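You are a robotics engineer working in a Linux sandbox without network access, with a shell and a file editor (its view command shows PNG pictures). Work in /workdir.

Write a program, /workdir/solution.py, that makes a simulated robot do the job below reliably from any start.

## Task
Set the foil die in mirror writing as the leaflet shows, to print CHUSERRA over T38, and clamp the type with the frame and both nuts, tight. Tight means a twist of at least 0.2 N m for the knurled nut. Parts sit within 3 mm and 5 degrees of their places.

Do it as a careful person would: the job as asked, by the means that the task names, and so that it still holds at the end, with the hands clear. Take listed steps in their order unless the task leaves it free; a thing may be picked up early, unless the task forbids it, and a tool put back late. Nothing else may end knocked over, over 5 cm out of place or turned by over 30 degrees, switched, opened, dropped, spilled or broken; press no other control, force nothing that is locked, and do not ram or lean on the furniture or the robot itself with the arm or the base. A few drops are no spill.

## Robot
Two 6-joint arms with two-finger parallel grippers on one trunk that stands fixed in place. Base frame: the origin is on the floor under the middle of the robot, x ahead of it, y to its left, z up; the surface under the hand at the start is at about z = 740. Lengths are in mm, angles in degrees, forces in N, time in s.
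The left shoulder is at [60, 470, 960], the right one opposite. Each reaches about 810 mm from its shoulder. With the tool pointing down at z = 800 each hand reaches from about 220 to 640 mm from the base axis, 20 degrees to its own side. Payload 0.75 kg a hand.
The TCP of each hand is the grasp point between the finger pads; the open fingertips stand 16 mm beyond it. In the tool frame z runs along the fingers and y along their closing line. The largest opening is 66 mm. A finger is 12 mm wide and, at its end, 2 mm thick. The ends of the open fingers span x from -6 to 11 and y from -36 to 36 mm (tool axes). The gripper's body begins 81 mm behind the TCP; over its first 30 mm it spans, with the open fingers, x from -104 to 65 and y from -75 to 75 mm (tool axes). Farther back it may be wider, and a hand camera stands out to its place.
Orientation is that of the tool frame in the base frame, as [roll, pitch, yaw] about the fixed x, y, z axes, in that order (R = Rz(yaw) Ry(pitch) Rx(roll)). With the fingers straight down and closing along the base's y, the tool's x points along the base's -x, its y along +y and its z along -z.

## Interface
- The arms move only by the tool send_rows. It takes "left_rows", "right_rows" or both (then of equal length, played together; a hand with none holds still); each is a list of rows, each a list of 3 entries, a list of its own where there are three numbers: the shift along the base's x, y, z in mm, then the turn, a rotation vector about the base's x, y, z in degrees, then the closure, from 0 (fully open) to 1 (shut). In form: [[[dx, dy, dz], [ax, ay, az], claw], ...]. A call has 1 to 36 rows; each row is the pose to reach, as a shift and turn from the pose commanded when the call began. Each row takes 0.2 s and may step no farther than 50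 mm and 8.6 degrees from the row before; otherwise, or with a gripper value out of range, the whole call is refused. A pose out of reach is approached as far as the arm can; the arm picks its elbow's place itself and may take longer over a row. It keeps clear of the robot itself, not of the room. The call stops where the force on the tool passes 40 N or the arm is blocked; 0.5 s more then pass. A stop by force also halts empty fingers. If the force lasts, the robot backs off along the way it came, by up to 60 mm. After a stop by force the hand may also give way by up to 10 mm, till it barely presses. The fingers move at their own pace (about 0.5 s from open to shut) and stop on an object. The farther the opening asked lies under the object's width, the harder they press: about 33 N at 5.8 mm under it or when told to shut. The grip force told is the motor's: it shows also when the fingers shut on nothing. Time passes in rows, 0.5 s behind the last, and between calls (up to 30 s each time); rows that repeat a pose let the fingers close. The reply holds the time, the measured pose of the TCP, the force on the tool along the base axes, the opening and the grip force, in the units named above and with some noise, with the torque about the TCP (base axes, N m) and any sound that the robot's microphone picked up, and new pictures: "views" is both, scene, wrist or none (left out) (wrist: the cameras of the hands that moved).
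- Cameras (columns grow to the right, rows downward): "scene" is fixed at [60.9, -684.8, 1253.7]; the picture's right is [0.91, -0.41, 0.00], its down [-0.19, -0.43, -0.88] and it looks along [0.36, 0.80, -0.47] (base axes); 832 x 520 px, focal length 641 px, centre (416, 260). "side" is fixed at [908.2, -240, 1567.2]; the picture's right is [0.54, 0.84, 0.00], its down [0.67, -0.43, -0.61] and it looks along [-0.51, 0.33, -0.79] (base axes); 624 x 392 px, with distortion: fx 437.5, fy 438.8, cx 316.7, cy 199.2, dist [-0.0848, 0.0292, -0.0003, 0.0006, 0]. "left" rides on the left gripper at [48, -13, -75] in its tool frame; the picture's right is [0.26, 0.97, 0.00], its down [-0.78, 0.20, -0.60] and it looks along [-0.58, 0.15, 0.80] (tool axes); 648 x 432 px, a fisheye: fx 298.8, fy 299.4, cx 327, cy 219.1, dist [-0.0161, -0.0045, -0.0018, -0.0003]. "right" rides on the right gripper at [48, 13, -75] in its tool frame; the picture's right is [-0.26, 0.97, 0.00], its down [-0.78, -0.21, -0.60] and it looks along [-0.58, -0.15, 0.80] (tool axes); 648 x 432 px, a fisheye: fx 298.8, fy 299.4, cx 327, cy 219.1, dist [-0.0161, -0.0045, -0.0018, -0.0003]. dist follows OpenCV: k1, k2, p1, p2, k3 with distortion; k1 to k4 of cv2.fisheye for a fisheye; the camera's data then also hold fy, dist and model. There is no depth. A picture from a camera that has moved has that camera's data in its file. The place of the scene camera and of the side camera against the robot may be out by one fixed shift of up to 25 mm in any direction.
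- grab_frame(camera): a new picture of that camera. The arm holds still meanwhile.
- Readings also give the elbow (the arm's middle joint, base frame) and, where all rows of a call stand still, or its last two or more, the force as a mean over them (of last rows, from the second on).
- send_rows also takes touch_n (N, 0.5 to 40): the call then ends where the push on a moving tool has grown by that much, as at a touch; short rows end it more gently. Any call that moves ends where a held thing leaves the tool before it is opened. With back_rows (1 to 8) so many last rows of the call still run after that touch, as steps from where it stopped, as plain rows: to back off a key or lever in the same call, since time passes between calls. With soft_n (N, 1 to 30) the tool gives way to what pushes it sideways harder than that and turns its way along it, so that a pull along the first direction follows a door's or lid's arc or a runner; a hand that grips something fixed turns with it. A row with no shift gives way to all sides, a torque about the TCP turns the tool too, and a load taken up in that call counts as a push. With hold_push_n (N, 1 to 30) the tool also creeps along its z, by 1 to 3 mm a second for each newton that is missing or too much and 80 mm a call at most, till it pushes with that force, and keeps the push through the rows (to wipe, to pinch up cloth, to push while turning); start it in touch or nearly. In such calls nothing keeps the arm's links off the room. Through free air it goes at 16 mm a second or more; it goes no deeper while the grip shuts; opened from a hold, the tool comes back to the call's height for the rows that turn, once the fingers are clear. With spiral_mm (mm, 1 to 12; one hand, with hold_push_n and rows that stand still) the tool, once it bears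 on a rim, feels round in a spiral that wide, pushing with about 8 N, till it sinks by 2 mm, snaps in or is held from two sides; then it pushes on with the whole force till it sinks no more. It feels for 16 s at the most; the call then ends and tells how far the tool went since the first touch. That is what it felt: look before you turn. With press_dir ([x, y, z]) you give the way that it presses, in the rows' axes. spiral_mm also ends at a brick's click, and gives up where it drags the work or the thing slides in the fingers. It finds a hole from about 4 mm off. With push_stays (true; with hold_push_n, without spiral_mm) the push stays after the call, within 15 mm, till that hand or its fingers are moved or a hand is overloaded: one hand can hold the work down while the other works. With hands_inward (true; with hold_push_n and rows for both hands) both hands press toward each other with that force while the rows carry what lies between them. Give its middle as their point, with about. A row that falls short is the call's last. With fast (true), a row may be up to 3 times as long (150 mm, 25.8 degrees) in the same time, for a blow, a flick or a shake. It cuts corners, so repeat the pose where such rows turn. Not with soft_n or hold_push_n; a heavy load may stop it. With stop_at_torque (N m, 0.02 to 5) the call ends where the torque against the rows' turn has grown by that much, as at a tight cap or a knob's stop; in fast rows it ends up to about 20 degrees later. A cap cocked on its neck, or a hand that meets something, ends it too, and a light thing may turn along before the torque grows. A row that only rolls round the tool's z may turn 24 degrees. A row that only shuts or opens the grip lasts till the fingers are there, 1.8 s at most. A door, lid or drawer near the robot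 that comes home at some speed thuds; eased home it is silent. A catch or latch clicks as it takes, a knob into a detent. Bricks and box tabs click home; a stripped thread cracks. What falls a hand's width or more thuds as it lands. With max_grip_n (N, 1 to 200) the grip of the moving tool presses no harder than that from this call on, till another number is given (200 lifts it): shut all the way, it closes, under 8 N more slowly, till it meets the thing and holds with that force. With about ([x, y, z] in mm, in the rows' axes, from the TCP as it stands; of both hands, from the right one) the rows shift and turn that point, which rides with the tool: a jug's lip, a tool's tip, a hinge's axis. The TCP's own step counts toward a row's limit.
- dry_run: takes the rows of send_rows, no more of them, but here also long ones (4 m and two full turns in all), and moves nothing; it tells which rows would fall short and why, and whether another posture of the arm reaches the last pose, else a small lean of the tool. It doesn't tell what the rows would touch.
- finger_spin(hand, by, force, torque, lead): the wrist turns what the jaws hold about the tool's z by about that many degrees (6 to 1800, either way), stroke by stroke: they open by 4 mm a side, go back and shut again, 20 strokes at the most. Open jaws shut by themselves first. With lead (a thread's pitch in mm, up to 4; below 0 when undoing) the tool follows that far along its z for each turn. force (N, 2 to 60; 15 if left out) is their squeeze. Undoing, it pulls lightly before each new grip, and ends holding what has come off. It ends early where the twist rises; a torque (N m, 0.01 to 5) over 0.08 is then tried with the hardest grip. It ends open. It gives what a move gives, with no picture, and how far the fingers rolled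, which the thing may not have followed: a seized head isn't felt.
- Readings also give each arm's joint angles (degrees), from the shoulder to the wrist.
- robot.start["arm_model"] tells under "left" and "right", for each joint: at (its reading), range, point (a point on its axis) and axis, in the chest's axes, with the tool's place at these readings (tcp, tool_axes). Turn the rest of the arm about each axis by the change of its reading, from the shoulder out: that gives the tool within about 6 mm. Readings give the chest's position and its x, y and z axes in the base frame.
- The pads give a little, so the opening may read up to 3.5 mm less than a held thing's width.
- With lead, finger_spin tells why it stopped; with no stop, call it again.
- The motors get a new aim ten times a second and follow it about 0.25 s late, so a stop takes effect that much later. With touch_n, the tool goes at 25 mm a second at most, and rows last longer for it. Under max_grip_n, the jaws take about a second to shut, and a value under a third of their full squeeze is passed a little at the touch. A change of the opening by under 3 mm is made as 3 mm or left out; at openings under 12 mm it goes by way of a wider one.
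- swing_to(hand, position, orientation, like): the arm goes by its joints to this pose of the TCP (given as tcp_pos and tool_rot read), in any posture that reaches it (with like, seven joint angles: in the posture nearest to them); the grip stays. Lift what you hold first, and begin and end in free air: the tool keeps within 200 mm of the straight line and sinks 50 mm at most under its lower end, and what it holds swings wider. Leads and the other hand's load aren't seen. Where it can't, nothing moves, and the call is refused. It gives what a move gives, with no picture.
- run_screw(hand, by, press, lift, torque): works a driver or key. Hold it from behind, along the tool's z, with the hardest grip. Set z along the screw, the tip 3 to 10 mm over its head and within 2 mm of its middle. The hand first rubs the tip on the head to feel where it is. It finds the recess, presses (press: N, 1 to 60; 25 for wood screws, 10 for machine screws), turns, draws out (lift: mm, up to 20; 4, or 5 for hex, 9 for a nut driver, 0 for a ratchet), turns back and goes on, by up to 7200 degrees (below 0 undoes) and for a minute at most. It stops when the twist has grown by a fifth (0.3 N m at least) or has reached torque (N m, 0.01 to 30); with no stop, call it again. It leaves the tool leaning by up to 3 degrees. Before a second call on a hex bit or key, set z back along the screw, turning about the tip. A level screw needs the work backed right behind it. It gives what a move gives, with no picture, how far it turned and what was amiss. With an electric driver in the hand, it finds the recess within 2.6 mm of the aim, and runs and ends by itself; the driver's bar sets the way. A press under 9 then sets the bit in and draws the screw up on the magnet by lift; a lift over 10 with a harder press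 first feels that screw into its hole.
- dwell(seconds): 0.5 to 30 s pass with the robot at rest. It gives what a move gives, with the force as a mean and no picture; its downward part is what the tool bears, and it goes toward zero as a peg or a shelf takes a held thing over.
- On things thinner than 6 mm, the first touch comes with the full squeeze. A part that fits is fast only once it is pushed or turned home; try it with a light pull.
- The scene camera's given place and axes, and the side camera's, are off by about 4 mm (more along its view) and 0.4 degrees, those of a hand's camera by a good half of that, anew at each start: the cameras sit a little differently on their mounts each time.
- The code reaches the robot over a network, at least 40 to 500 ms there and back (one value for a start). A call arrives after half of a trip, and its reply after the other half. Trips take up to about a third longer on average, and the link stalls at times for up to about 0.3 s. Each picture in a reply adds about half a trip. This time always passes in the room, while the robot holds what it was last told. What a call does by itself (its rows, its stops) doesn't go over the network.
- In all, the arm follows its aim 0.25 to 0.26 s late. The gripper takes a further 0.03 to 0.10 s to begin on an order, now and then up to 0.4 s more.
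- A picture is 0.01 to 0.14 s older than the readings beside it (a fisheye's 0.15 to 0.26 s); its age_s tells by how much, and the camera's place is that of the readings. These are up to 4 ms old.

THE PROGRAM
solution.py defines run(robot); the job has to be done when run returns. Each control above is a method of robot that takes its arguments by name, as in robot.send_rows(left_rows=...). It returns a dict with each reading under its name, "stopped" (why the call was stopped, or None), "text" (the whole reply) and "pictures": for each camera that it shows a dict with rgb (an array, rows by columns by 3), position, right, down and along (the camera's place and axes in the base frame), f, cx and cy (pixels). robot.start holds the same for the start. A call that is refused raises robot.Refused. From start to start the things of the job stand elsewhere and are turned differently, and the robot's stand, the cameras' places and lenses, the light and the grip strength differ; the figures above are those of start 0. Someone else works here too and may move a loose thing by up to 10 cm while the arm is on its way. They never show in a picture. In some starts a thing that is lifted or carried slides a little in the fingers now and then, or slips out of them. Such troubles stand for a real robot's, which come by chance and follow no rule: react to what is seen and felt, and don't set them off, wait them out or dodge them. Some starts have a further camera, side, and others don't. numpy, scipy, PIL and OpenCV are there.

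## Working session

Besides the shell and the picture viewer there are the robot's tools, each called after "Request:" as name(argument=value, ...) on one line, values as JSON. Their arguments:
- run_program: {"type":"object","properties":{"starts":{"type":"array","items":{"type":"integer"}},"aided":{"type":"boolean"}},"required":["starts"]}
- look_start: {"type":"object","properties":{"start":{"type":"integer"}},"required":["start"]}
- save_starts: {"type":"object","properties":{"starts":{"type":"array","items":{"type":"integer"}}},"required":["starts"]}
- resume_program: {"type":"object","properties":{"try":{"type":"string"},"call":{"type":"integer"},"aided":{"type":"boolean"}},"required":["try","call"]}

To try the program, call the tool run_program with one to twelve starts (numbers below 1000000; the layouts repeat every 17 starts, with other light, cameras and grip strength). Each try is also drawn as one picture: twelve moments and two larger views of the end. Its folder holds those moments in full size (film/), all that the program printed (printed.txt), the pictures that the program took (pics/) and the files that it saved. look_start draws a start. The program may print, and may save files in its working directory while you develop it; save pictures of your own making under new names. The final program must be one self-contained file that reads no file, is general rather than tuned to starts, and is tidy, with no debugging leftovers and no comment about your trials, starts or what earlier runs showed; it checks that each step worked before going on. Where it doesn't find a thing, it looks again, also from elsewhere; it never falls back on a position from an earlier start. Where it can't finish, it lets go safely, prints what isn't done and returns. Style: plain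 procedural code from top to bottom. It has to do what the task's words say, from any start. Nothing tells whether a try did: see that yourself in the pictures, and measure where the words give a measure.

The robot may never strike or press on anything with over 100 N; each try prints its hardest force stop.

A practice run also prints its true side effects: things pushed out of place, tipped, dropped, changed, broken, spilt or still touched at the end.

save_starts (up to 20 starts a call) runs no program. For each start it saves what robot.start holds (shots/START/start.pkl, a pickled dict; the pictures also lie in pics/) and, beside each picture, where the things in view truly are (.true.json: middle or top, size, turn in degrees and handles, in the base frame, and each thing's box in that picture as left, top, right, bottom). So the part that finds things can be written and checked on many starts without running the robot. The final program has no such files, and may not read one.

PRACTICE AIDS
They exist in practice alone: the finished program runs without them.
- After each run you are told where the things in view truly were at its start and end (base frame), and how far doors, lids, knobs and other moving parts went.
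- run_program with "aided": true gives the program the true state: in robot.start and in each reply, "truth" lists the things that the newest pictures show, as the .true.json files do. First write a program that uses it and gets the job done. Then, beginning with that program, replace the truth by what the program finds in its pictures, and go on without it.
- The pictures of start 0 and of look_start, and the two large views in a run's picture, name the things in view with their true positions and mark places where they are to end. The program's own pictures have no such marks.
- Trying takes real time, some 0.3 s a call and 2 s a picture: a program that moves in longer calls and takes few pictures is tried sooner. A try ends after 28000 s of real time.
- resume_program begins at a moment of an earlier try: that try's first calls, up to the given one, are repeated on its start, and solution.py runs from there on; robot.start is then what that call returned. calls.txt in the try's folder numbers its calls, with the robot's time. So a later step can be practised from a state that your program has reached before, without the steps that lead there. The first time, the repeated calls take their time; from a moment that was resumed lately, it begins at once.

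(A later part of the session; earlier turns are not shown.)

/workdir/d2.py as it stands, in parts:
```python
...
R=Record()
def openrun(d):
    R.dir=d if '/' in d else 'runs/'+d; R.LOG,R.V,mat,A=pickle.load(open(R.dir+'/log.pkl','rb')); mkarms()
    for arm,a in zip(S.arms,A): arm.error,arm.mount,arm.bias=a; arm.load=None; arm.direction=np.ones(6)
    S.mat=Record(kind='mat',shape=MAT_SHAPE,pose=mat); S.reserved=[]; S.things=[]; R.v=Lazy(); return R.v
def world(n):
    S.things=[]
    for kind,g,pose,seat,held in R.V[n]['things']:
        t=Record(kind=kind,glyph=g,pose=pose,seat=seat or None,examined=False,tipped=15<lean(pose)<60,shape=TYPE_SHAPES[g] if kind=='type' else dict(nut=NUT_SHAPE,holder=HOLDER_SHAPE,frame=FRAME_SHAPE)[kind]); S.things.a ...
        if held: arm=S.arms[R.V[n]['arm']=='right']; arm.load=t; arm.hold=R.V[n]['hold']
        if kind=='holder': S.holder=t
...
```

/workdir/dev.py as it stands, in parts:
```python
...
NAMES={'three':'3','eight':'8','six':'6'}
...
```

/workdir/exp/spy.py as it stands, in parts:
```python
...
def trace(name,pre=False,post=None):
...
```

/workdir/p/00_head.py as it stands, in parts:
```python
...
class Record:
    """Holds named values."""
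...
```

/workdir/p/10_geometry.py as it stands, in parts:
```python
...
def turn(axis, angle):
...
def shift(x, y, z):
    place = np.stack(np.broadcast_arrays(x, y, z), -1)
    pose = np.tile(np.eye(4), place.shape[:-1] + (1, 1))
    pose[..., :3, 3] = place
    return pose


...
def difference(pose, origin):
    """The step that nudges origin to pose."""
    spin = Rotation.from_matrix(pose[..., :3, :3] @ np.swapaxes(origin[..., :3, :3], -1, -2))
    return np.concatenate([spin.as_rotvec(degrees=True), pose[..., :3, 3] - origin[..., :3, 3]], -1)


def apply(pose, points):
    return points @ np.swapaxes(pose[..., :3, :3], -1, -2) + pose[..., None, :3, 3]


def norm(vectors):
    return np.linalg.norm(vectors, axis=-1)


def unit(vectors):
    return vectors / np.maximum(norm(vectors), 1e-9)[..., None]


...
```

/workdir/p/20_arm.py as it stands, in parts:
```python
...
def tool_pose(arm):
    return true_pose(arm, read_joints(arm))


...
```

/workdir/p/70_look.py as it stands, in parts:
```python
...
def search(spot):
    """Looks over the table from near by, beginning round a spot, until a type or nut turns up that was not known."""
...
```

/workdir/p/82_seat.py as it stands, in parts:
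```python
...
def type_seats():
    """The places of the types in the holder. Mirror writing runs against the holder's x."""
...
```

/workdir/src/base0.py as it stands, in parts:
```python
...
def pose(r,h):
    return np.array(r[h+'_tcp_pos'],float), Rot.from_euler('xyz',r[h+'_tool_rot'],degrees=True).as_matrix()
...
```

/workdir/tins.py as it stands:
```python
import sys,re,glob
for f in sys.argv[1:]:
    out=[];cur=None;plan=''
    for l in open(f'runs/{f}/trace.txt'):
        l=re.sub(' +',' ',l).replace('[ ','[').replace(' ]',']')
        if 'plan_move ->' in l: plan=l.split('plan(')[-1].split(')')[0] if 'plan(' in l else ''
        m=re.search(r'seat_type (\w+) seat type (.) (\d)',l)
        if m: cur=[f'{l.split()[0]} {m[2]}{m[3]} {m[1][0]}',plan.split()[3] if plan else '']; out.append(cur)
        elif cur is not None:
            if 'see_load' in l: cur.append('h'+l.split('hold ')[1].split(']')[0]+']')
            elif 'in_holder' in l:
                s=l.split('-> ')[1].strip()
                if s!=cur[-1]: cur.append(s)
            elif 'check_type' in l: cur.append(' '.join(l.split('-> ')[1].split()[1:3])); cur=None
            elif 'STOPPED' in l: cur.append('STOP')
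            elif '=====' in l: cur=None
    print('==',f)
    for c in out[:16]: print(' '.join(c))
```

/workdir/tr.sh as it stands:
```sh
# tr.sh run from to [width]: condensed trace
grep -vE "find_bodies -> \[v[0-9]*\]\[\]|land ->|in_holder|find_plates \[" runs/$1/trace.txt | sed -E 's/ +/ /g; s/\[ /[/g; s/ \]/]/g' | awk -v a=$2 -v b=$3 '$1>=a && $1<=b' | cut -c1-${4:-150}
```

```bash
cd /workdir; cat > tend.py <<'E'
# final truth in the holder's frame: tend.py RUN...
from d2 import *
import sys
S.holder=Record(pose=np.eye(4)); SE=type_seats()
def offs(T):
    H=[t for t in T if t['name']=='type holder'][0]; P=inverse(shift(*H['centre'][:2],748)@turn(Z,H['yaw'])); out=[]
    ty=[(apply(P,np.array([t['centre']]))[0],t) for t in T if t['name'].endswith(' type')]
    for s in SE:
        p,t=min(ty,key=lambda e:norm(e[0]-s.pose[:3,3]-[0,0,14]),default=(None,None)); d=p-s.pose[:3,3]-[0,0,14]
        g=t['name'].split()[1]; g=NAMES.get(g,g.upper())
        out.append(f"{s.glyph}{d[0]:+.1f}"+('' if g==s.glyph and abs(d[1])<1.6 and abs(d[2])<1.1 and t['tilt']<4 and abs((t['yaw']-H['yaw']+180)%360-180)<4 else f"!{g}{d[1:]}t{t['tilt']}y{t['yaw']-H['yaw']}"))
    for t in T:
        if t['name'] in('clamp frame','knurled nut'):
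            p=apply(P,np.array([t['centre']]))[0]
            if abs(p[0])<100 and abs(p[1])<45: out.append(f"{t['name'].split()[1]}z{p[2]:.0f}")
    return ' '.join(out)
for run in sys.argv[1:]:
    openrun(run); L=[l for l in open(f'runs/{run}/trace.txt')]
    c=[int(l.split()[0]) for l in L if '===== putting on the frame' in l]
    print(run,'slides',sum('slide_type <' in l for l in L),'calls',len(R.LOG),'t',R.LOG[-1][2]['clock'])
    full=lambda V:sum(t['name'].endswith(' type') for t in V['truth'])>=11 and any(t['name']=='type holder' for t in V['truth'])
    if c:
        b=[V for V in R.V if V['call']<=c[0] and full(V)]; e=[V for V in R.V if full(V)]
        print('   before',offs(b[-1]['truth'])); print('   end   ',offs(e[-1]['truth']))
E
python3 tend.py 024_start{2,7,8,9,10,12,13,14,15}; grep -h -A12 "slide_type <" runs/024_start{2,7,8,9,10,12,13,14,15}/trace.txt | grep "slide_type <\|check_type" | sed -E 's/ +/ /g' | awk '/slide_type/{print; getline; print}' | cut -c1-100
```

```text
024_start2 slides 4 calls 1218 t 3255.8
   before C-0.8 H+0.6 U-1.5 S-0.6 E-0.6 R-0.7 R-0.3 A-0.4 T-0.1 3+0.4 8+0.3
   end    C+0.0 H+0.3 U-0.8 S-0.9 E-0.1 R-0.1 R+0.1 A+0.1 T+0.0 3+0.5 8+0.4 framez25 nutz34 nutz34
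024_start7 slides 0 calls 799 t 1795.1
   before C-0.6 H+0.0 U+0.1 S+1.2 E+1.3 R+1.4 R+2.0 A+0.1 T-0.1 3+0.5 8-0.4
   end    C-0.9 H-0.3 U-0.2 S+0.9 E+1.0 R+1.1 R+1.7 A-0.2 T-0.8 3-0.2 8-0.1 framez25 nutz34 nutz34
024_start8 slides 0 calls 1192 t 3312.8
   before C-0.4 H+0.6 U+1.5 S+1.0 E+1.7 R+1.3 R+1.6 A+2.1 T+0.5 3+0.7 8+1.5
   end    C-0.7 H-0.7 U+1.1 S+1.7 E+1.4 R+1.0 R+1.3 A+1.8 T-0.2 3+1.0 8+1.8 framez25 nutz34 nutz34
024_start9 slides 0 calls 1121 t 2976.2
   before C+0.3 H+0.3 U+1.6 S+1.8 E+2.4 R+3.1 R+2.9 A+1.0 T+0.3 3+0.9 8-0.2
   end    C-0.2 H+0.7 U+1.1 S+1.8 E+2.4 R+2.6 R+2.4 A+0.5 T-0.1 3+0.1 8-0.7 framez25 nutz33 nutz34
024_start10 slides 5 calls 848 t 2248.4
   before C-0.6 H+1.0 U+1.1 S+2.2 E+2.3 R-0.6 R-0.0 A+0.1 T-0.1 3+0.5 8+0.6
   end    C+0.1 H+0.7 U+1.8 S+1.9 E+2.0 R+0.1 R+0.7 A+0.8 T+0.2 3+0.8 8+1.9 framez25 nutz34 nutz34
024_start12 slides 3 calls 1006 t 2344.1
   before C+0.5 H+1.0 U+1.9 S+2.9 E-0.3 R-0.2 R+0.1 A+0.1 T+0.6 3+1.0 8+1.0
   end    C-0.2 H+1.0 U+1.9 S+2.6 E+1.4 R+2.2 R+2.4 A+2.2 T-0.1 3+0.1 8+1.1 framez25 nutz34 nutz33
024_start13 slides 4 calls 883 t 2495.8
   before C-0.6 H+0.0 U+1.1 S+0.2 E+0.3 R-0.6 R-1.0 A+0.1 T-0.1 3+0.5 8-0.4
   end    C-1.9 H-1.3 U-0.2 S-0.1 E-0.0 R-0.9 R-1.3 A-0.2 T-0.8 3-0.2 8-0.1 framez25 nutz34 nutz34
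024_start14 slides 3 calls 926 t 2472.1
   before C+0.4 H+1.0 U+2.1 S+2.2 E+1.3 R+0.4 R+0.0 A+0.1 T-0.1 3+0.5 8+1.6
   end    C-0.6 H+0.0 U+1.1 S+1.2 E+1.3 R+0.4 R+0.0 A+0.1 T-0.1 3+0.5 8+1.6 framez25 nutz34 nutz34
024_start15 slides 4 calls 997 t 2508.8
   before C-0.9 H-0.3 U+0.8 S+0.9 E-0.0 R-0.9 R-0.3 A-0.2 T-0.8 3-0.2 8-0.1
   end    C+0.1 H+0.7 U+1.8 S+1.9 E+1.0 R+0.1 R+0.7 A+0.8 T-0.8 3-0.2 8+0.9 framez25 nutz34 nutz34
 550 1926 slide_type <R [438.8 -13.7 775. ] yaw 81.4 lean 0 |R d[-0.2 -2.7 0. ] yaw 81 tilt 0>
 562 1965 check_type -> R True 0.6 [0.6 0. ]/[-5 1] [0.6 0. ]/[ 0 -1] (4s)
 568 1996 slide_type <R [440.4 0.8 774.7] yaw 81.5 lean 0 |R d[-0.6 -2.2 -0.3] yaw 81 tilt 0>
 581 2035 check_type -> R True 1.2 [ 1.2 -0.1]/[-8 1] [ 1.2 -0.1]/[ 0 -1] (4s)
 587 2066 slide_type <E [443. 14.5 774.9] yaw 81.3 lean 0 |E d[-1. -2.5 -0.1] yaw 81 tilt 0>
 600 2109 check_type -> E True 2.5 [2.6 0.3]/[-11 2] [2.3 0.3]/[ 0 -1] (6s)
 607 2136 slide_type <S [445.2 28.3 775. ] yaw 81.5 lean 0 |S d[ 0.2 -0.7 -0. ] yaw 81 tilt 0>
 623 2185 check_type -> S True -0.8 [-1.1 0.1]/[6 1] [-0.6 0.1]/[ 0 -1] (5s)
 266 1041 slide_type <R [404.5 -34.6 774.4] yaw -89.8 lean 0 |R d[-0.5 2.4 -0.6] yaw -90 tilt 0>
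 278 1078 check_type -> R True 0.7 [ 0.8 -0.2]/[ 5 -1] [ 0.5 -0.2]/[ 1 -1] (4s)
 283 1101 slide_type <R [404.4 -48.4 774.3] yaw -89.5 lean 0 |R d[-0.6 2.6 -0.7] yaw -90 tilt 0>
 295 1139 check_type -> R True 2.5 [ 2.5 -0.2]/[ 5 -1] [ 2.5 -0.2]/[ 1 -1] (4s)
 300 1162 slide_type <R [404.3 -48.8 774.2] yaw -89.7 lean 0 |R d[-0.7 2.2 -0.8] yaw -90 tilt 0>
 313 1209 check_type -> R True 1.2 [ 0.9 -0.3]/[ 3 -1] [ 1.4 -0.3]/[ 1 -1] [ 1.4 -0. ]/[-5 -4] (8s)
 317 1226 slide_type <E [404.1 -62.3 774.3] yaw -89.4 lean 0 |E d[-0.9 2.7 -0.7] yaw -90 tilt 0>
 331 1270 check_type -> E True 2.5 [ 2.3 -0.2]/[ 3 -1] [ 2.6 -0.2]/[ 0 -1] [ 2.6 -0.2]/[5 4] (5s)
 335 1291 slide_type <E [404.9 -62.2 774.5] yaw -89.6 lean 0 |E d[-0.1 2.8 -0.5] yaw -90 tilt 0>
 349 1333 check_type -> E True 1.8 [ 1.7 -0.1]/[ 3 -1] [2. 0.2]/[ 0 -1] [ 2. -0.1]/[5 4] (5s)
 374 1245 slide_type <R [424. -6.6 774.2] yaw 81.8 lean 0 |R d[-0. 1.4 -0.8] yaw 82 tilt 0>
 387 1288 check_type -> R True 1.1 [0.7 0.2]/[8 1] [1.5 0.2]/[-1 0] (10s)
 394 1321 slide_type <R [426.5 7.2 774.3] yaw 82.0 lean 0 |R d[ 0.5 1.2 -0.7] yaw 81 tilt 0>
 407 1361 check_type -> R True -0.5 [-0.7 -0.3]/[8 1] [-0.4 -0.3]/[ 0 -1] (5s)
 412 1382 slide_type <E [427.7 21.8 774.1] yaw 81.9 lean 0 |E d[-0.3 1.8 -0.9] yaw 82 tilt 0>
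 425 1422 check_type -> E True -0.6 [-0.7 0.1]/[5 1] [-0.4 0.1]/[ 0 -1] (5s)
 304 1237 slide_type <R [407.1 51.5 774.9] yaw -90.2 lean 0 |R d[ 0.1 -1.5 -0.1] yaw -90 tilt 0>
 319 1294 check_type -> R True 0.2 [0.2 0.3]/[ 8 -1] [0.2 0.3]/[0 1] (6s)
 325 1324 slide_type <R [406.6 37.1 775. ] yaw -90.0 lean 0 |R d[-0.4 -1.9 -0. ] yaw -90 tilt 0>
 338 1371 check_type -> R True 1.5 [1.6 0.1]/[-6 -1] [1.4 0.1]/[0 1] (4s)
 344 1400 slide_type <E [406.4 23.3 774.9] yaw -90.1 lean 0 |E d[ 0.4 -1.7 -0.1] yaw -90 tilt 0>
 353 1433 check_type -> E True 1.7 [ 1.9 -0.1]/[-6 -1] [ 1.6 -0.1]/[0 1] (5s)
 359 1462 slide_type <S [406.8 10.4 774.9] yaw -90.1 lean 0 |S d[ 0.8 -1.6 -0.1] yaw -90 tilt 0>
 369 1497 check_type -> S True 1.1 [1.2 0.2]/[-6 -1] [0.9 0.4]/[0 1] (5s)
 375 1428 slide_type <R [404.2 63.1 774.7] yaw -90.1 lean 0 |R d[-0.8 0.1 -0.3] yaw -90 tilt 0>
 385 1462 check_type -> R True 0.9 [0.9 0.1]/[-1 -1] [0.6 0.3]/[1 1] [0.9 0.3]/[-3 -6] (8s)
 389 1480 slide_type <R [404.6 48.6 774.7] yaw -90.2 lean 0 |R d[-0.4 0.6 -0.3] yaw -90 tilt 0>
 407 1537 check_type -> R True 1.4 [1.3 0.1]/[-3 -1] [1. 0.1]/[-1 -1] [1.5 0.1]/[ 5 -5] (9s)
 411 1552 slide_type <E [404.3 34.8 774.6] yaw -90.1 lean 0 |E d[-0.7 -0.2 -0.4] yaw -90 tilt 0>
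 429 1614 check_type -> E True 1.0 [1. 0.2]/[ 7 -1] [1. 0.2]/[-1 -1] (8s)
 368 1330 slide_type <R [404.4 60. 775.7] yaw -90.5 lean 0 |R d[0.4 1. 0.7] yaw -91 tilt 0>
 381 1366 check_type -> R True 1.6 [ 1.8 -0.1]/[-3 -1] [ 1.5 -0.1]/[-1 -1] [ 1.5 -0.1]/[-5 4] (5s)
 386 1386 slide_type <R [404.2 45.1 775.6] yaw -90.6 lean 0 |R d[0.2 0.1 0.6] yaw -91 tilt 0>
 403 1442 check_type -> R True 0.7 [0.7 0.1]/[ 7 -1] [0.7 0.4]/[0 1] (6s)
 407 1456 slide_type <E [403.7 31.3 775.8] yaw -90.5 lean 0 |E d[-0.3 0.3 0.8] yaw -91 tilt 0>
 420 1495 check_type -> E True 1.2 [1.1 0.3]/[-4 -1] [1.1 0.1]/[-1 -1] [1.4 0.1]/[ 3 -6] (9s)
 424 1510 slide_type <S [403.4 18.5 775.5] yaw -90.5 lean 0 |S d[-0.6 0.5 0.5] yaw -91 tilt 0>
 435 1541 check_type -> S True 1.4 [1.5 0.5]/[-6 -1] [1.3 0.5]/[-1 -1] (3s)
```

```bash
cd /workdir; python3 tins.py 024_start{2,10,12,13,14,15,9,7} | grep -E "==| (E|R|A|3|8)[0-9] "; for s in 2 10 12 13 14 15 9 7; do awk '/===== lining/{f=1} f&&/check_type/{printf "%s%s ",$5,$7; n++} n==11{exit}' runs/024_start$s/trace.txt; echo; done
```

```text
== 024_start2
355 E0 r th20 h[6.8 -0.8 33.8] [-16.8 17.5 14.1] [-6.5 17.5 14.1] True 1.1
376 R0 l th20 h[11.2 -0.2 31.] [-30.2 18.4 14.5] [-24.8 18.1 14.5] [-23.4 17.9 14.4] [-20.4 18.1 14.6] True 0.6
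438 R0 l th20 h[11.7 0. 30.1] [-44.4 18.6 14.7] [-37.8 18.3 13.6] [-35.5 18.4 13.7] True 0.7
464 A0 r th10 h[3.8 -0.2 33.8] [-47.9 18.1 13.4] [-49.7 17.9 13.2] True 0.9
510 30 l th20 h[-7.1 0.1 32.5] [-9. -17.5 12.5] [-1.1 -17.3 12.6] True -1.4
527 80 r th20 h[7. -0.2 34.5] [-11.8 -18.9 13.1] [-12.6 -18.5 13.5] True 0.5
== 024_start10
119 E0 l th20 h[7.9 0.4 31.6] [-15.4 17.8 13.8] [-5.3 18.1 14.2] True 2.2
156 R0 r th0 h[3.9 0.1 34.2] [-30.7 18.2 13.4] [-22. 17.8 13.4] [-20.5 17.6 13.4] True 1.3
177 R0 r th0 h[5. 0.1 33.7] [-45.8 18.1 13.6] [-37.4 17.9 13.8] [-35.6 17.8 13.6] True 0.3
195 A0 r th0 h[4.3 0. 34.3] [-49.8 18.6 14.] [-50.9 18.3 14.2] True 0.2
233 30 l th20 h[-2.9 -0.2 36.1] [-9.2 -18.1 11.7] [-0.4 -18. 11.9] True 0.4
251 80 l th20 h[7.4 0.4 34.] [-11.2 -17.5 13.2] [-11.8 -17.4 13.3] True 0.4
== 024_start12
239 E0 r th20 h[6.9 -0. 31.9] [-15.6 18.2 14.3] [-5.4 18.1 14.4] True 2.3
255 R0 l th10 h[-1.9 0.1 34.] [-30.5 17.7 13.2] [-22. 18.2 13.] [-20.7 18.1 13.] True 0.7
275 R0 r th10 h[4. 0.3 33.4] [-44.4 17.9 14.3] [-34.9 17.8 14.1] True 2.1
296 A0 r th10 h[0.1 -0.4 34.8] [-49.1 17.9 13.1] [-48.6 17.7 13.2] True 2.6
335 30 l th20 h[-8.6 -0.1 36.5] [-9.9 -18.5 13.5] [-2.6 -18.4 13.3] [-0.8 -18.4 13.3] True -3.7
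357 80 r th20 h[7.4 -0. 33.8] [-11.6 -18.7 12.7] [-12.1 -18.5 13.] True 0.9
== 024_start13
171 E0 l th0 h[3.6 -0.1 31.6] [-15.2 18.5 14.5] [-4.5 18.5 14.3] True 2.7
185 R0 l th0 h[0.2 0.2 35.7] [-29.9 18.3 12.9] [-20.2 18.5 13.] True 1.7
201 R0 r th20 h[-10.7 -0.1 31.5] [-48.5 17.4 17.7]
210 R1 r th20 h[-10.9 -0.2 32.4] [-45.8 18.2 12.5] [-36.3 18. 12.5] True -5.5
239 A0 l th0 h[-0.2 0.3 34.8] [-47.7 17.9 14.] [-48.4 17.8 13.8] True 2.4
271 30 l th10 h[4. 0.2 35.1] [-10.1 -17.9 13.2] [0.5 -17.1 13.] True 0.8
285 80 r th10 h[6.5 0.1 33.7] [-13.1 -18. 13.4] [-13.8 -17.9 13.2] True 0.1
== 024_start14
161 E0 l th0 h[3.6 -0. 32.3] [-18.1 18. 14.3] [-7.8 18.4 14.1] [-7.3 18.3 14.1] True 0.2
183 R0 l th0 h[0.4 0.1 34.4] [-33.1 18.2 14.5] [-22.4 18.4 14.2] [-20.3 18.1 14.1] True 0.6
206 R0 l th0 h[-0.1 -0.2 32.7] [-47.3 18. 14.3] [-35.7 18.3 14.3] True 1.0
281 A0 l th0 h[0.7 0.1 32.4] [-49.7 18.2 14.7] [-49.4 18.3 14.6] True 1.7
323 30 l th0 h[0.5 0.1 34.4] [-8.6 -17.5 13.3] [-0.2 -17.1 13.1] True 0.2
360 80 l th0 h[-0.3 -0. 34.3] [-11.7 -17.9 12.8] [-11.7 -17.8 12.7] True 1.6
== 024_start15
165 E0 l th0 h[1.4 0.1 34.7] [-15.3 18.5 13.7] [-4.6 18.4 13.7] True 2.5
186 R0 l th10 h[-2.7 -0. 33.1] [-29.4 18.4 13.7] [-18.3 18.6 13.8] True 2.8
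219 R0 l th0 h[0.2 0.2 32.8] [-44.8 18.4 12.9] [-33.2 18.5 13.1] True 2.8
239 A0 l th0 h[0.7 -0. 33.9] [-47.8 18.4 13.9] [-47.8 18.3 13.9] True 3.0
272 30 l th0 h[4.6 -0.2 33.8] [-6.8 -17.6 13.9] [0.4 -17.7 13.7] True 0.8
290 80 r th10 h[4.9 0.2 31.9] [-14.4 -18. 16.2]
301 81 r th10 h[5. 0.2 31.4] [-14.1 -18.7 16.3]
310 82 r th10 h[5. 0.2 31.4] [-13.9 -18.5 16.6]
319 83 r th10 h[5. 0.2 31.2] [-11.6 -19.2 18.6] h[5. 0.1 31.1]
349 80 l th20 h[-3. -0.1 34.6] [-13.3 -18.2 12.1] [-12.9 -17.6 12.5] True 0.1
== 024_start9
230 E0 l th0 h[1.7 -0.4 34.] [-16.5 17.8 13.8] [-12.8 17.7 13.8] [-10.2 18.2 14.] [-9.2 17.8 13.8] False <E
269 E0 l th0 h[4.4 0. 33.3] [-18.4 17.4 13.7] [-11.5 17.3 13.7] [-9.7 17.8 13.7] [-7.5 17.7 13.5] True 0.5
291 R0 l th0 h[4.3 -0.2 33.5] [-33.5 17.6 14.4] [-25.8 17.9 14.5] [-24.6 17.8 14.5] [-22.9 18. 14.3] False <R
331 R0 l th0 h[-0.5 -0.3 33.1] [-31.7 17.6 13.7] [-24.1 17.6 13.7] [-22.9 18. 13.6] [-21.9 17.8 13.6] False <R
361 R0 l th0 h[4.2 -0.3 32.2] [-31.2 17.7 15.1] [-23. 17.8 15.] [-21.5 17.5 15.1] False <R
395 R0 l th0 h[4.4 -0.4 32.] [-31.2 17.6 15.] [-23.7 17.7 14.9] [-22. 17.5 15.] [-20.9 17.5 14.8] True 0.2
453 R0 l th20 h[9.5 0.1 32.] [-50.8 17.9 13.5] [-42.2 18.2 13.5] [-44.3 18.5 13.6] [-43.7 18.6 13.4] True -7.1
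492 A0 l th20 h[8.8 0.1 32.7] [-49.9 18.2 13.9] [-50.2 18.2 13.8] True 0.2
537 30 l th0 h[0.8 0. 33.4] [-11.9 -18.2 14.2] [-9.4 -17.6 13.7] [-6.4 -17.7 13.6] [-5.5 -18.1 13.7] True -5.1
603 80 l th20 h[7.7 -0.1 35.] [-12.4 -17.3 12.6] [-12.4 -17.4 12.6] True 0.1
== 024_start7
132 E0 l th0 h[1. 0.1 34.1] [-16.6 18. 13.8] [-6.8 18.3 14.] True 0.5
151 R0 l th0 h[-0.4 0. 32.7] [-31.7 18.5 14.9] [-21. 18.4 14.5] True 1.0
171 R0 l th20 h[7.9 -0. 34.3] [-45. 18.4 13.8] [-36.7 19. 13.8] [-35.2 18.8 13.7] True 0.9
204 A0 l th10 h[3.4 0.2 34.2] [-49.2 17.4 13.8] [-49.1 17.3 13.8] True 0.5
250 30 l th0 h[3.3 -0.1 33.5] [-9.5 -17.4 13.8] [-0.1 -17.4 13.4] True 0.8
282 80 l th10 h[2.7 0.1 33.8] [-11.2 -17.9 13.5] [-11.9 -18. 13.4] True 0.3
U1.4 A0.9 R2.5 C0.0 E2.3 T-0.1 30.6 S1.9 H0.5 80.7 R2.8 
A0.2 H0.6 U1.4 R2.8 T-0.2 80.2 S2.1 E2.5 30.4 R2.6 C0.1 
S2.3 R2.7 U1.5 T-0.1 C-0.1 R2.9 E2.4 30.8 80.5 A2.5 H0.6 
C0.0 R3.0 R2.8 80.1 A2.3 30.8 T0.1 H0.7 E2.7 S2.2 U1.6 
H0.7 R2.9 U1.6 R2.8 S2.3 E2.6 81.4 C0.2 30.9 T0.0 A1.7 
T-0.7 C-0.1 R2.6 A2.8 U1.5 R2.8 30.1 E2.5 S2.3 8-0.1 H0.5 
H0.1 T-0.2 A0.3 S1.7 E1.8 U1.0 30.5 R1.9 C-0.5 R1.4 8-0.3 
R1.9 S1.2 H0.5 T0.2 E1.7 U0.6 C0.0 80.3 A0.5 30.9 R1.9 
```

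View /workdir/runs/024_start12/film.png

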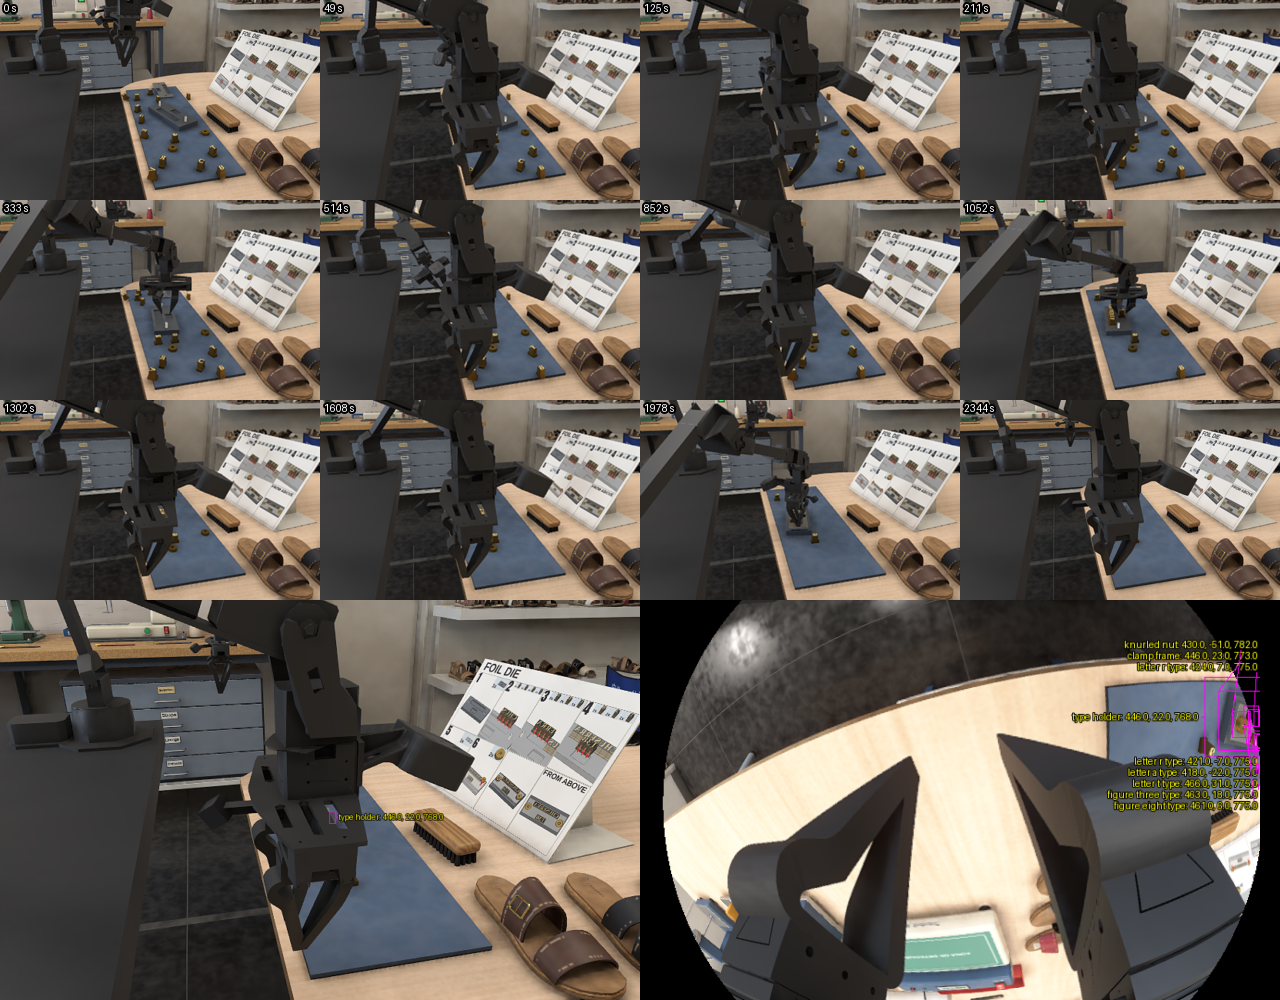

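```bash
cd /workdir; bash tr.sh 024_start9 228 400 200 | grep -v "see_holder\|plan_move\|pick ->" | cut -c1-200; sed -n 30,40p runs/024_start9/trace.txt | cut -c1-150 | sed -E 's/ +/ /g'
```

```text
 230 806 seat_type left seat type E 0
 231 812 see_load -> v74 <E [461.5 113.1 826.2] yaw -118.3 lean 6 |E d[-0.5 1.1 1.2] yaw -118 tilt 5> hold [1.7 -0.4 34.] 
 246 874 check_type -> E False <E [466.2 105.7 777.] yaw -119.0 lean 0 |E d[-0.8 0.7 1.] yaw -119 tilt 8> [-0.9 -2.7]/[-3 -2] [-1.4 -3.]/[0 1] [-1.6 -2.2]/[2 -6] [-0. -2.6]/[-6 -3] [-2.2 -2.8]/[7 -2] 
 246 874 advance <E [466.2 105.7 777.] yaw -119.0 lean 0 |E d[-0.8 0.7 1.] yaw -119 tilt 8> None
 247 877 still_there -> True v80 <E [465.9 105.3 777.] yaw -116.7 lean 0 |E d[-1.1 0.3 1.] yaw -119 tilt 8> 
 255 902 put_down left plan(left w16 j26.0 th10 tw0 put)
 256 908 see_load -> v81 <E [433.1 213.1 805.1] yaw 151.4 lean 2 |E d[0.1 1.1 1.1] yaw 151 tilt 3> hold [0.1 -0.9 34.4] 
 260 920 still_there -> True v82 <E [418.1 218.9 762.] yaw 150.9 lean 0 |E d[0.1 -0.1 0.] yaw 151 tilt 0> 
 260 920 advance <E [418.1 218.9 762.] yaw 150.9 lean 0 |E d[0.1 -0.1 0.] yaw 151 tilt 0> seat type E
 262 924 still_there -> True v83 <E [418.1 218.8 762.] yaw 151.2 lean 0 |E d[0.1 -0.2 0.] yaw 151 tilt 0> 
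 269 946 seat_type left seat type E 0
 270 951 see_load -> v84 <E [468.1 123.5 826.] yaw -119.5 lean 5 |E d[0.1 0.5 1.] yaw -120 tilt 5> hold [4.4 0. 33.3] 
 281 991 check_type -> E True 0.5 [0.5 -0.2]/[3 1] [0.5 -0.2]/[0 1] (2s)
 281 991 ===== setting type R
 281 991 advance <R [581.2 398.9 762.] yaw 100.6 lean 0 |R d[0.2 0.9 0.] yaw 100 tilt 0> seat type R
 282 998 still_there -> True v87 <R [580.9 398.4 762.] yaw 101.4 lean 0 |R d[-0.1 0.4 0.] yaw 100 tilt 0> 
 291 1027 seat_type left seat type R 0
 292 1035 see_load -> v88 <R [475.2 129.8 824.7] yaw -119.3 lean 6 |R d[0.2 0.8 1.7] yaw -120 tilt 6> hold [4.3 -0.2 33.5] 
 309 1102 check_type -> R False <R [472.9 118.9 777.1] yaw -119.1 lean 0 |R d[-1.1 0.9 1.1] yaw -119 tilt 8> [-2.8 -3.3]/[4 1] [-2. -3.]/[0 1] [-2.2 -2.3]/[2 -6] [-0.9 -2.5]/[-7 -3] [-3.1 -3.1]/[7 1] 
 309 1102 advance <R [472.9 118.9 777.1] yaw -119.1 lean 0 |R d[-1.1 0.9 1.1] yaw -119 tilt 8> None
 311 1111 still_there -> True v94 <R [472.7 118.9 777.1] yaw -120.2 lean 0 |R d[-1.3 0.9 1.1] yaw -119 tilt 8> 
 319 1136 put_down left plan(left w16 j26.0 th0 tw0 put)
 320 1142 see_load -> v95 <R [425.1 221.3 806.8] yaw -28.9 lean 0 |R d[0.1 0.3 1.8] yaw -28 tilt 2> hold [-0.6 0.2 32.8] 
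 324 1154 still_there -> True v96 <R [419.6 225.2 762.] yaw -29.4 lean 0 |R d[0.6 0.2 0.] yaw -29 tilt 0> 
 324 1154 advance <R [419.6 225.2 762.] yaw -29.4 lean 0 |R d[0.6 0.2 0.] yaw -29 tilt 0> seat type R
 326 1158 still_there -> True v97 <R [419.4 225.2 762.1] yaw -29.6 lean 0 |R d[0.4 0.2 0.1] yaw -29 tilt 0> 
 331 1172 seat_type left seat type R 0
 332 1177 see_load -> v98 <R [467.3 122.9 825.2] yaw -119.1 lean 6 |R d[0.3 0.9 1.2] yaw -119 tilt 5> hold [-0.5 -0.3 33.1] 
 345 1232 check_type -> R False <R [471.8 118. 776.9] yaw -118.9 lean 0 |R d[-1.2 1. 0.9] yaw -119 tilt 8> [-0. -2.7]/[-3 -2] [-0.5 -3.]/[0 1] [-0.7 -2.3]/[2 -7] [0.6 -2.5]/[-6 -3] [-1.4 -3.3]/[7 1] (
 345 1232 advance <R [471.8 118. 776.9] yaw -118.9 lean 0 |R d[-1.2 1. 0.9] yaw -119 tilt 8> None
 346 1236 still_there -> True v104 <R [471.6 117.9 776.9] yaw -116.4 lean 0 |R d[-1.4 0.9 0.9] yaw -119 tilt 8> 
 350 1247 put_down left plan(left w16 j26.0 th0 tw0 put)
 351 1253 see_load -> v105 <R [425.7 220. 808.3] yaw 150.3 lean 2 |R d[-0.3 1. 2.3] yaw 150 tilt 3> hold [4.1 -1.2 33.6] 
 355 1265 still_there -> True v106 <R [420.4 225.2 762.] yaw 150.3 lean 0 |R d[0.4 0.2 0.] yaw 150 tilt 0> 
 355 1265 advance <R [420.4 225.2 762.] yaw 150.3 lean 0 |R d[0.4 0.2 0.] yaw 150 tilt 0> seat type R
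 357 1269 still_there -> True v107 <R [420.3 225.1 762.] yaw 151.1 lean 0 |R d[0.3 0.1 0.] yaw 150 tilt 0> 
 361 1280 seat_type left seat type R 0
 362 1285 see_load -> v108 <R [474.8 137.8 826.7] yaw -118.8 lean 5 |R d[-0.2 -0.2 1.7] yaw -119 tilt 5> hold [4.2 -0.3 32.2] 
 378 1346 check_type -> R False <R [471.3 118. 777.1] yaw -118.6 lean 0 |R d[-1.7 1. 1.1] yaw -119 tilt 8> [-1. -3.]/[3 1] [-0.6 -3.2]/[0 1] [-0.6 -2.3]/[2 -6] [0.8 -2.5]/[-6 -3] [-1.4 -3.3]/[7 1] (14
 378 1346 advance <R [471.3 118. 777.1] yaw -118.6 lean 0 |R d[-1.7 1. 1.1] yaw -119 tilt 8> None
 379 1349 still_there -> True v114 <R [471.5 118.1 777.] yaw -115.5 lean 0 |R d[-1.5 1.1 1.] yaw -119 tilt 8> 
 384 1364 put_down left plan(left w16 j26.0 th0 tw0 put)
 385 1370 see_load -> v115 <R [425.7 219.6 806.4] yaw 150.4 lean 1 |R d[-0.3 0.6 1.4] yaw 150 tilt 2> hold [4.2 -0.8 34.4] 
 389 1382 still_there -> True v116 <R [421.6 224.5 762.] yaw 149.6 lean 0 |R d[0.6 0.5 0.] yaw 149 tilt 0> 
 389 1382 advance <R [421.6 224.5 762.] yaw 149.6 lean 0 |R d[0.6 0.5 0.] yaw 149 tilt 0> seat type R
 391 1386 still_there -> True v117 <R [420.7 224.6 762.1] yaw 149.1 lean 0 |R d[-0.3 0.6 0.1] yaw 149 tilt 0> 
 395 1396 seat_type left seat type R 0
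 396 1402 see_load -> v118 <R [473.7 136.6 826.9] yaw -118.3 lean 5 |R d[-0.3 -0.4 1.9] yaw -119 tilt 5> hold [4.4 -0.4 32.] 
 64 241 find_bodies -> [v38][] 
 68 252 still_there -> True v39 <E [469. 272.8 762. ] yaw -30.3 lean 0 |E d[1. 0.8 0. ] yaw -30 tilt 0> 
 68 252 drag 0 [-25.8 15.3 0. ]
 71 262 see_holder v40 <holder [486.5 80.4 767.6] yaw -90.0 lean 0 |holder d[-0.5 0.4 -0.4] yaw -90 tilt 0> s0.65
 71 262 find_bodies -> [v40][] 
 73 270 land -> miss [ 0.3 -0.4 0.4] (4s)
 78 280 STOPPED stopped in row 4 (right hand): the force on the tool passed its limit at 40 N (the readings are from after the stop); the command
 78 281 drag raises Mishap('stopped in row 4 (right hand): the force on the tool passed its limit at 40 N (the readings are from after the stop);
 78 281 recover
 81 286 find_again <holder [486.5 80.4 767.6] yaw -90.0 lean 0 |holder d[ 15.5 -12.6 -0.4] yaw -101 tilt 0>
 85 306 locate <holder [486.5 80.4 767.6] yaw -90.0 lean 0 |holder d[ 15.5 -12.6 -0.4] yaw -101 tilt 0> [v41 v42 v43]
```

```bash
cd /workdir; cat > tseat.py <<'E'
# tseat.py RUN [first call]: load pose in the holder through each insertion
from d2 import *
import sys,re
np.set_printoptions(precision=1,suppress=True,linewidth=170)
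for run in sys.argv[1].split(','):
  v=openrun(run); L=open(f'runs/{run}/trace.txt').read().split('\n')
  for i,l in enumerate(L):
    m=re.search(r'seat_type (\w+) seat type (.) (\d)',l)
    if not m or len(sys.argv)>2 and l.split()[0] not in sys.argv[2:]: continue
    n=next((int(re.search(r'-> v(\d+)',x)[1]) for x in L[i:i+4] if 'see_load ->' in x),None)
    if n is None or n+1>=len(R.V): continue
    res=next((x.split('-> ')[1][:14] for x in L[i+1:i+40] if 'check_type' in x or 0),'')
    world(n+1); arm=S.arms[m[1]=='right']; hold=R.V[n+1]['hold']; H=S.holder.pose
    rad=unit((H[:3,3]-arm.shoulder)[:2])@H[:2,:2]
    print(run,l.split()[0],m[1],m[2],res,'radial',rad,'wall',1 if H[0,1]<0 else -1)
    for c in range(R.V[n]['call'],R.V[n+1]['call']):
        k,kw,r=R.LOG[c]; S.reply=r; P=inverse(H)@tool_pose(arm)@hold
        if P[2,3]<26: print('    ',c+1,len(kw.get(arm.name+'_rows',[])),P[:3,3],'rot',difference(P,np.eye(4))[:3],'F',np.array(r[arm.name+'_force'])@H[:3,:3],'w',r[arm.name+'_grip_width'])
E
python3 tseat.py 024_start9 230 269 291 331 361 395 453
```

```text
024_start9 230 left E E False <E [46 radial [0.2 1. ] wall -1
     235 11 [-16.2  21.   25.1] rot [ 6.3  0.3 -0.2] F [0.8 3.2 3.9] w 14.8
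     236 23 [-16.5  17.8  13.8] rot [0.3 0.2 0. ] F [ -3.5 -14.3   7.2] w 14.8
     237 14 [-12.8  17.7  13.8] rot [0.1 0.2 1.3] F [ -6.9 -12.7   7.8] w 14.8
     238 22 [-10.2  18.2  14. ] rot [-0.   0.2  1.4] F [ -6.8 -16.4   7.4] w 14.8
     239 24 [-9.2 17.8 13.8] rot [-0.1  0.2  1.5] F [-4.7 -9.7  6.7] w 14.8
     240 2 [-2.4 14.   8.1] rot [-0.8 -0.   1.2] F [-0.   4.6  3.5] w 25.8
024_start9 269 left E E True 0.5 [ 0 radial [0.2 1. ] wall -1
     274 11 [-15.5  21.1  24.6] rot [ 6.2 -0.4 -0. ] F [1.2 3.1 3.3] w 14.8
     275 22 [-18.4  17.4  13.7] rot [ 0.6 -0.   0.4] F [ -2.1 -14.1   7.4] w 14.8
     276 14 [-11.5  17.3  13.7] rot [-0.2  0.2  0.4] F [ -7.2 -15.9   7.2] w 14.8
     277 22 [-9.7 17.8 13.7] rot [ 0.  -0.   0.4] F [ -6.5 -15.7   7.4] w 14.8
     278 24 [-7.5 17.7 13.5] rot [-0.1  0.1  0.3] F [ -5.6 -16.4   7.2] w 14.8
     279 2 [-2.2 15.5  8.6] rot [-0.4 -0.1 -0.1] F [-1.3 -2.6  3.1] w 25.8
024_start9 291 left R R False <R [47 radial [0.2 1. ] wall -1
     300 23 [-33.5  17.6  14.4] rot [ 0.3 -0.3 -0.3] F [ -1.  -11.5   7.1] w 15.1
     301 14 [-25.8  17.9  14.5] rot [0.1 0.2 0. ] F [ -5.8 -15.2   7.5] w 15.1
     302 22 [-24.6  17.8  14.5] rot [0.1 0.2 0.4] F [ -5.9 -14.6   8.3] w 15.1
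     303 24 [-22.9  18.   14.3] rot [0.1 0.1 0.3] F [-5.1 -8.7  7.1] w 15.1
     304 2 [-16.7  12.5   6.2] rot [-1.   0.1 -0.1] F [-1.6 -6.   2.4] w 26.0
024_start9 331 left R R False <R [47 radial [0.2 1. ] wall -1
     334 11 [-30.6  20.2  24.3] rot [ 6.4  0.7 -0.5] F [1.5 2.9 3.5] w 15.1
     335 22 [-31.7  17.6  13.7] rot [ 0.5  0.1 -0.2] F [ -1.9 -14.4   5.2] w 15.1
     336 14 [-24.1  17.6  13.7] rot [-0.   0.1  0.6] F [ -5.7 -16.1   5.3] w 15.1
     337 22 [-22.9  18.   13.6] rot [ 0.4 -0.   0.9] F [-5.  -8.8  7.3] w 15.1
     338 24 [-21.9  17.8  13.6] rot [0.4 0.1 0.8] F [ -6.2 -14.8   7.2] w 15.1
     339 2 [-15.8  12.8   8.2] rot [-0.6  0.1  0.4] F [ -3.9 -16.5   2.7] w 26.0
024_start9 361 left R R False <R [47 radial [0.3 1. ] wall -1
     369 11 [-30.1  20.9  25.1] rot [ 6.4 -0.2 -0. ] F [-1.8 -6.6  3.1] w 15.1
     370 22 [-31.2  17.7  15.1] rot [ 0.4 -0.8  0.1] F [ -2.3 -12.7   6.5] w 15.1
     371 14 [-23.   17.8  15. ] rot [ 0.2 -0.6  0.5] F [ -6.2 -15.5   8.2] w 15.1
     372 22 [-21.5  17.5  15.1] rot [ 0.1 -0.6  0.7] F [ -6.8 -15.5   6.4] w 15.1
     373 2 [-16.6  12.7   7.9] rot [-1.1 -0.6  0.3] F [-2.4 -7.5  2.6] w 26.0
024_start9 395 left R R True 0.2 [-0 radial [0.3 1. ] wall -1
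     403 11 [-29.7  21.1  25.2] rot [ 6.  0. -0.] F [-1.3 -2.2  3. ] w 15.1
     404 22 [-31.2  17.6  15. ] rot [ 0.1 -0.6 -0. ] F [-0.7 -4.6  7.8] w 15.1
     405 14 [-23.7  17.7  14.9] rot [ 0.1 -0.3  0.5] F [-4.6 -7.6  7.9] w 15.1
     406 22 [-22.   17.5  15. ] rot [ 0.2 -0.2  0.4] F [ -5.7 -13.9   7. ] w 15.1
     407 24 [-20.9  17.5  14.8] rot [ 0.1 -0.3  0.5] F [ -6.8 -13.6   7.2] w 15.1
     408 2 [-15.   13.9   6.6] rot [-0.8 -0.4  0.1] F [1.2 7.  2.7] w 26.0
024_start9 453 left R R True -7.1 [- radial [0.3 1. ] wall -1
     461 11 [-45.2  21.9  25.4] rot [ 6.3 -0.   0.1] F [0.1 0.7 4.5] w 15.1
     462 23 [-50.8  17.9  13.5] rot [0.5 1.  0.7] F [  0.1 -14.1   6.6] w 15.1
     463 14 [-42.2  18.2  13.5] rot [0.4 1.3 0.4] F [-3.2 -0.6  9.1] w 15.1
     464 22 [-44.3  18.5  13.6] rot [-0.   1.3  1. ] F [ -4.7 -12.6  10.8] w 15.1
     465 24 [-43.7  18.6  13.4] rot [-0.   1.4  1. ] F [-6.4 -2.1 12. ] w 15.1
     466 2 [-35.3  16.1   8.7] rot [-0.3  1.3  0.1] F [-0.5  2.9  3.4] w 26.0
```

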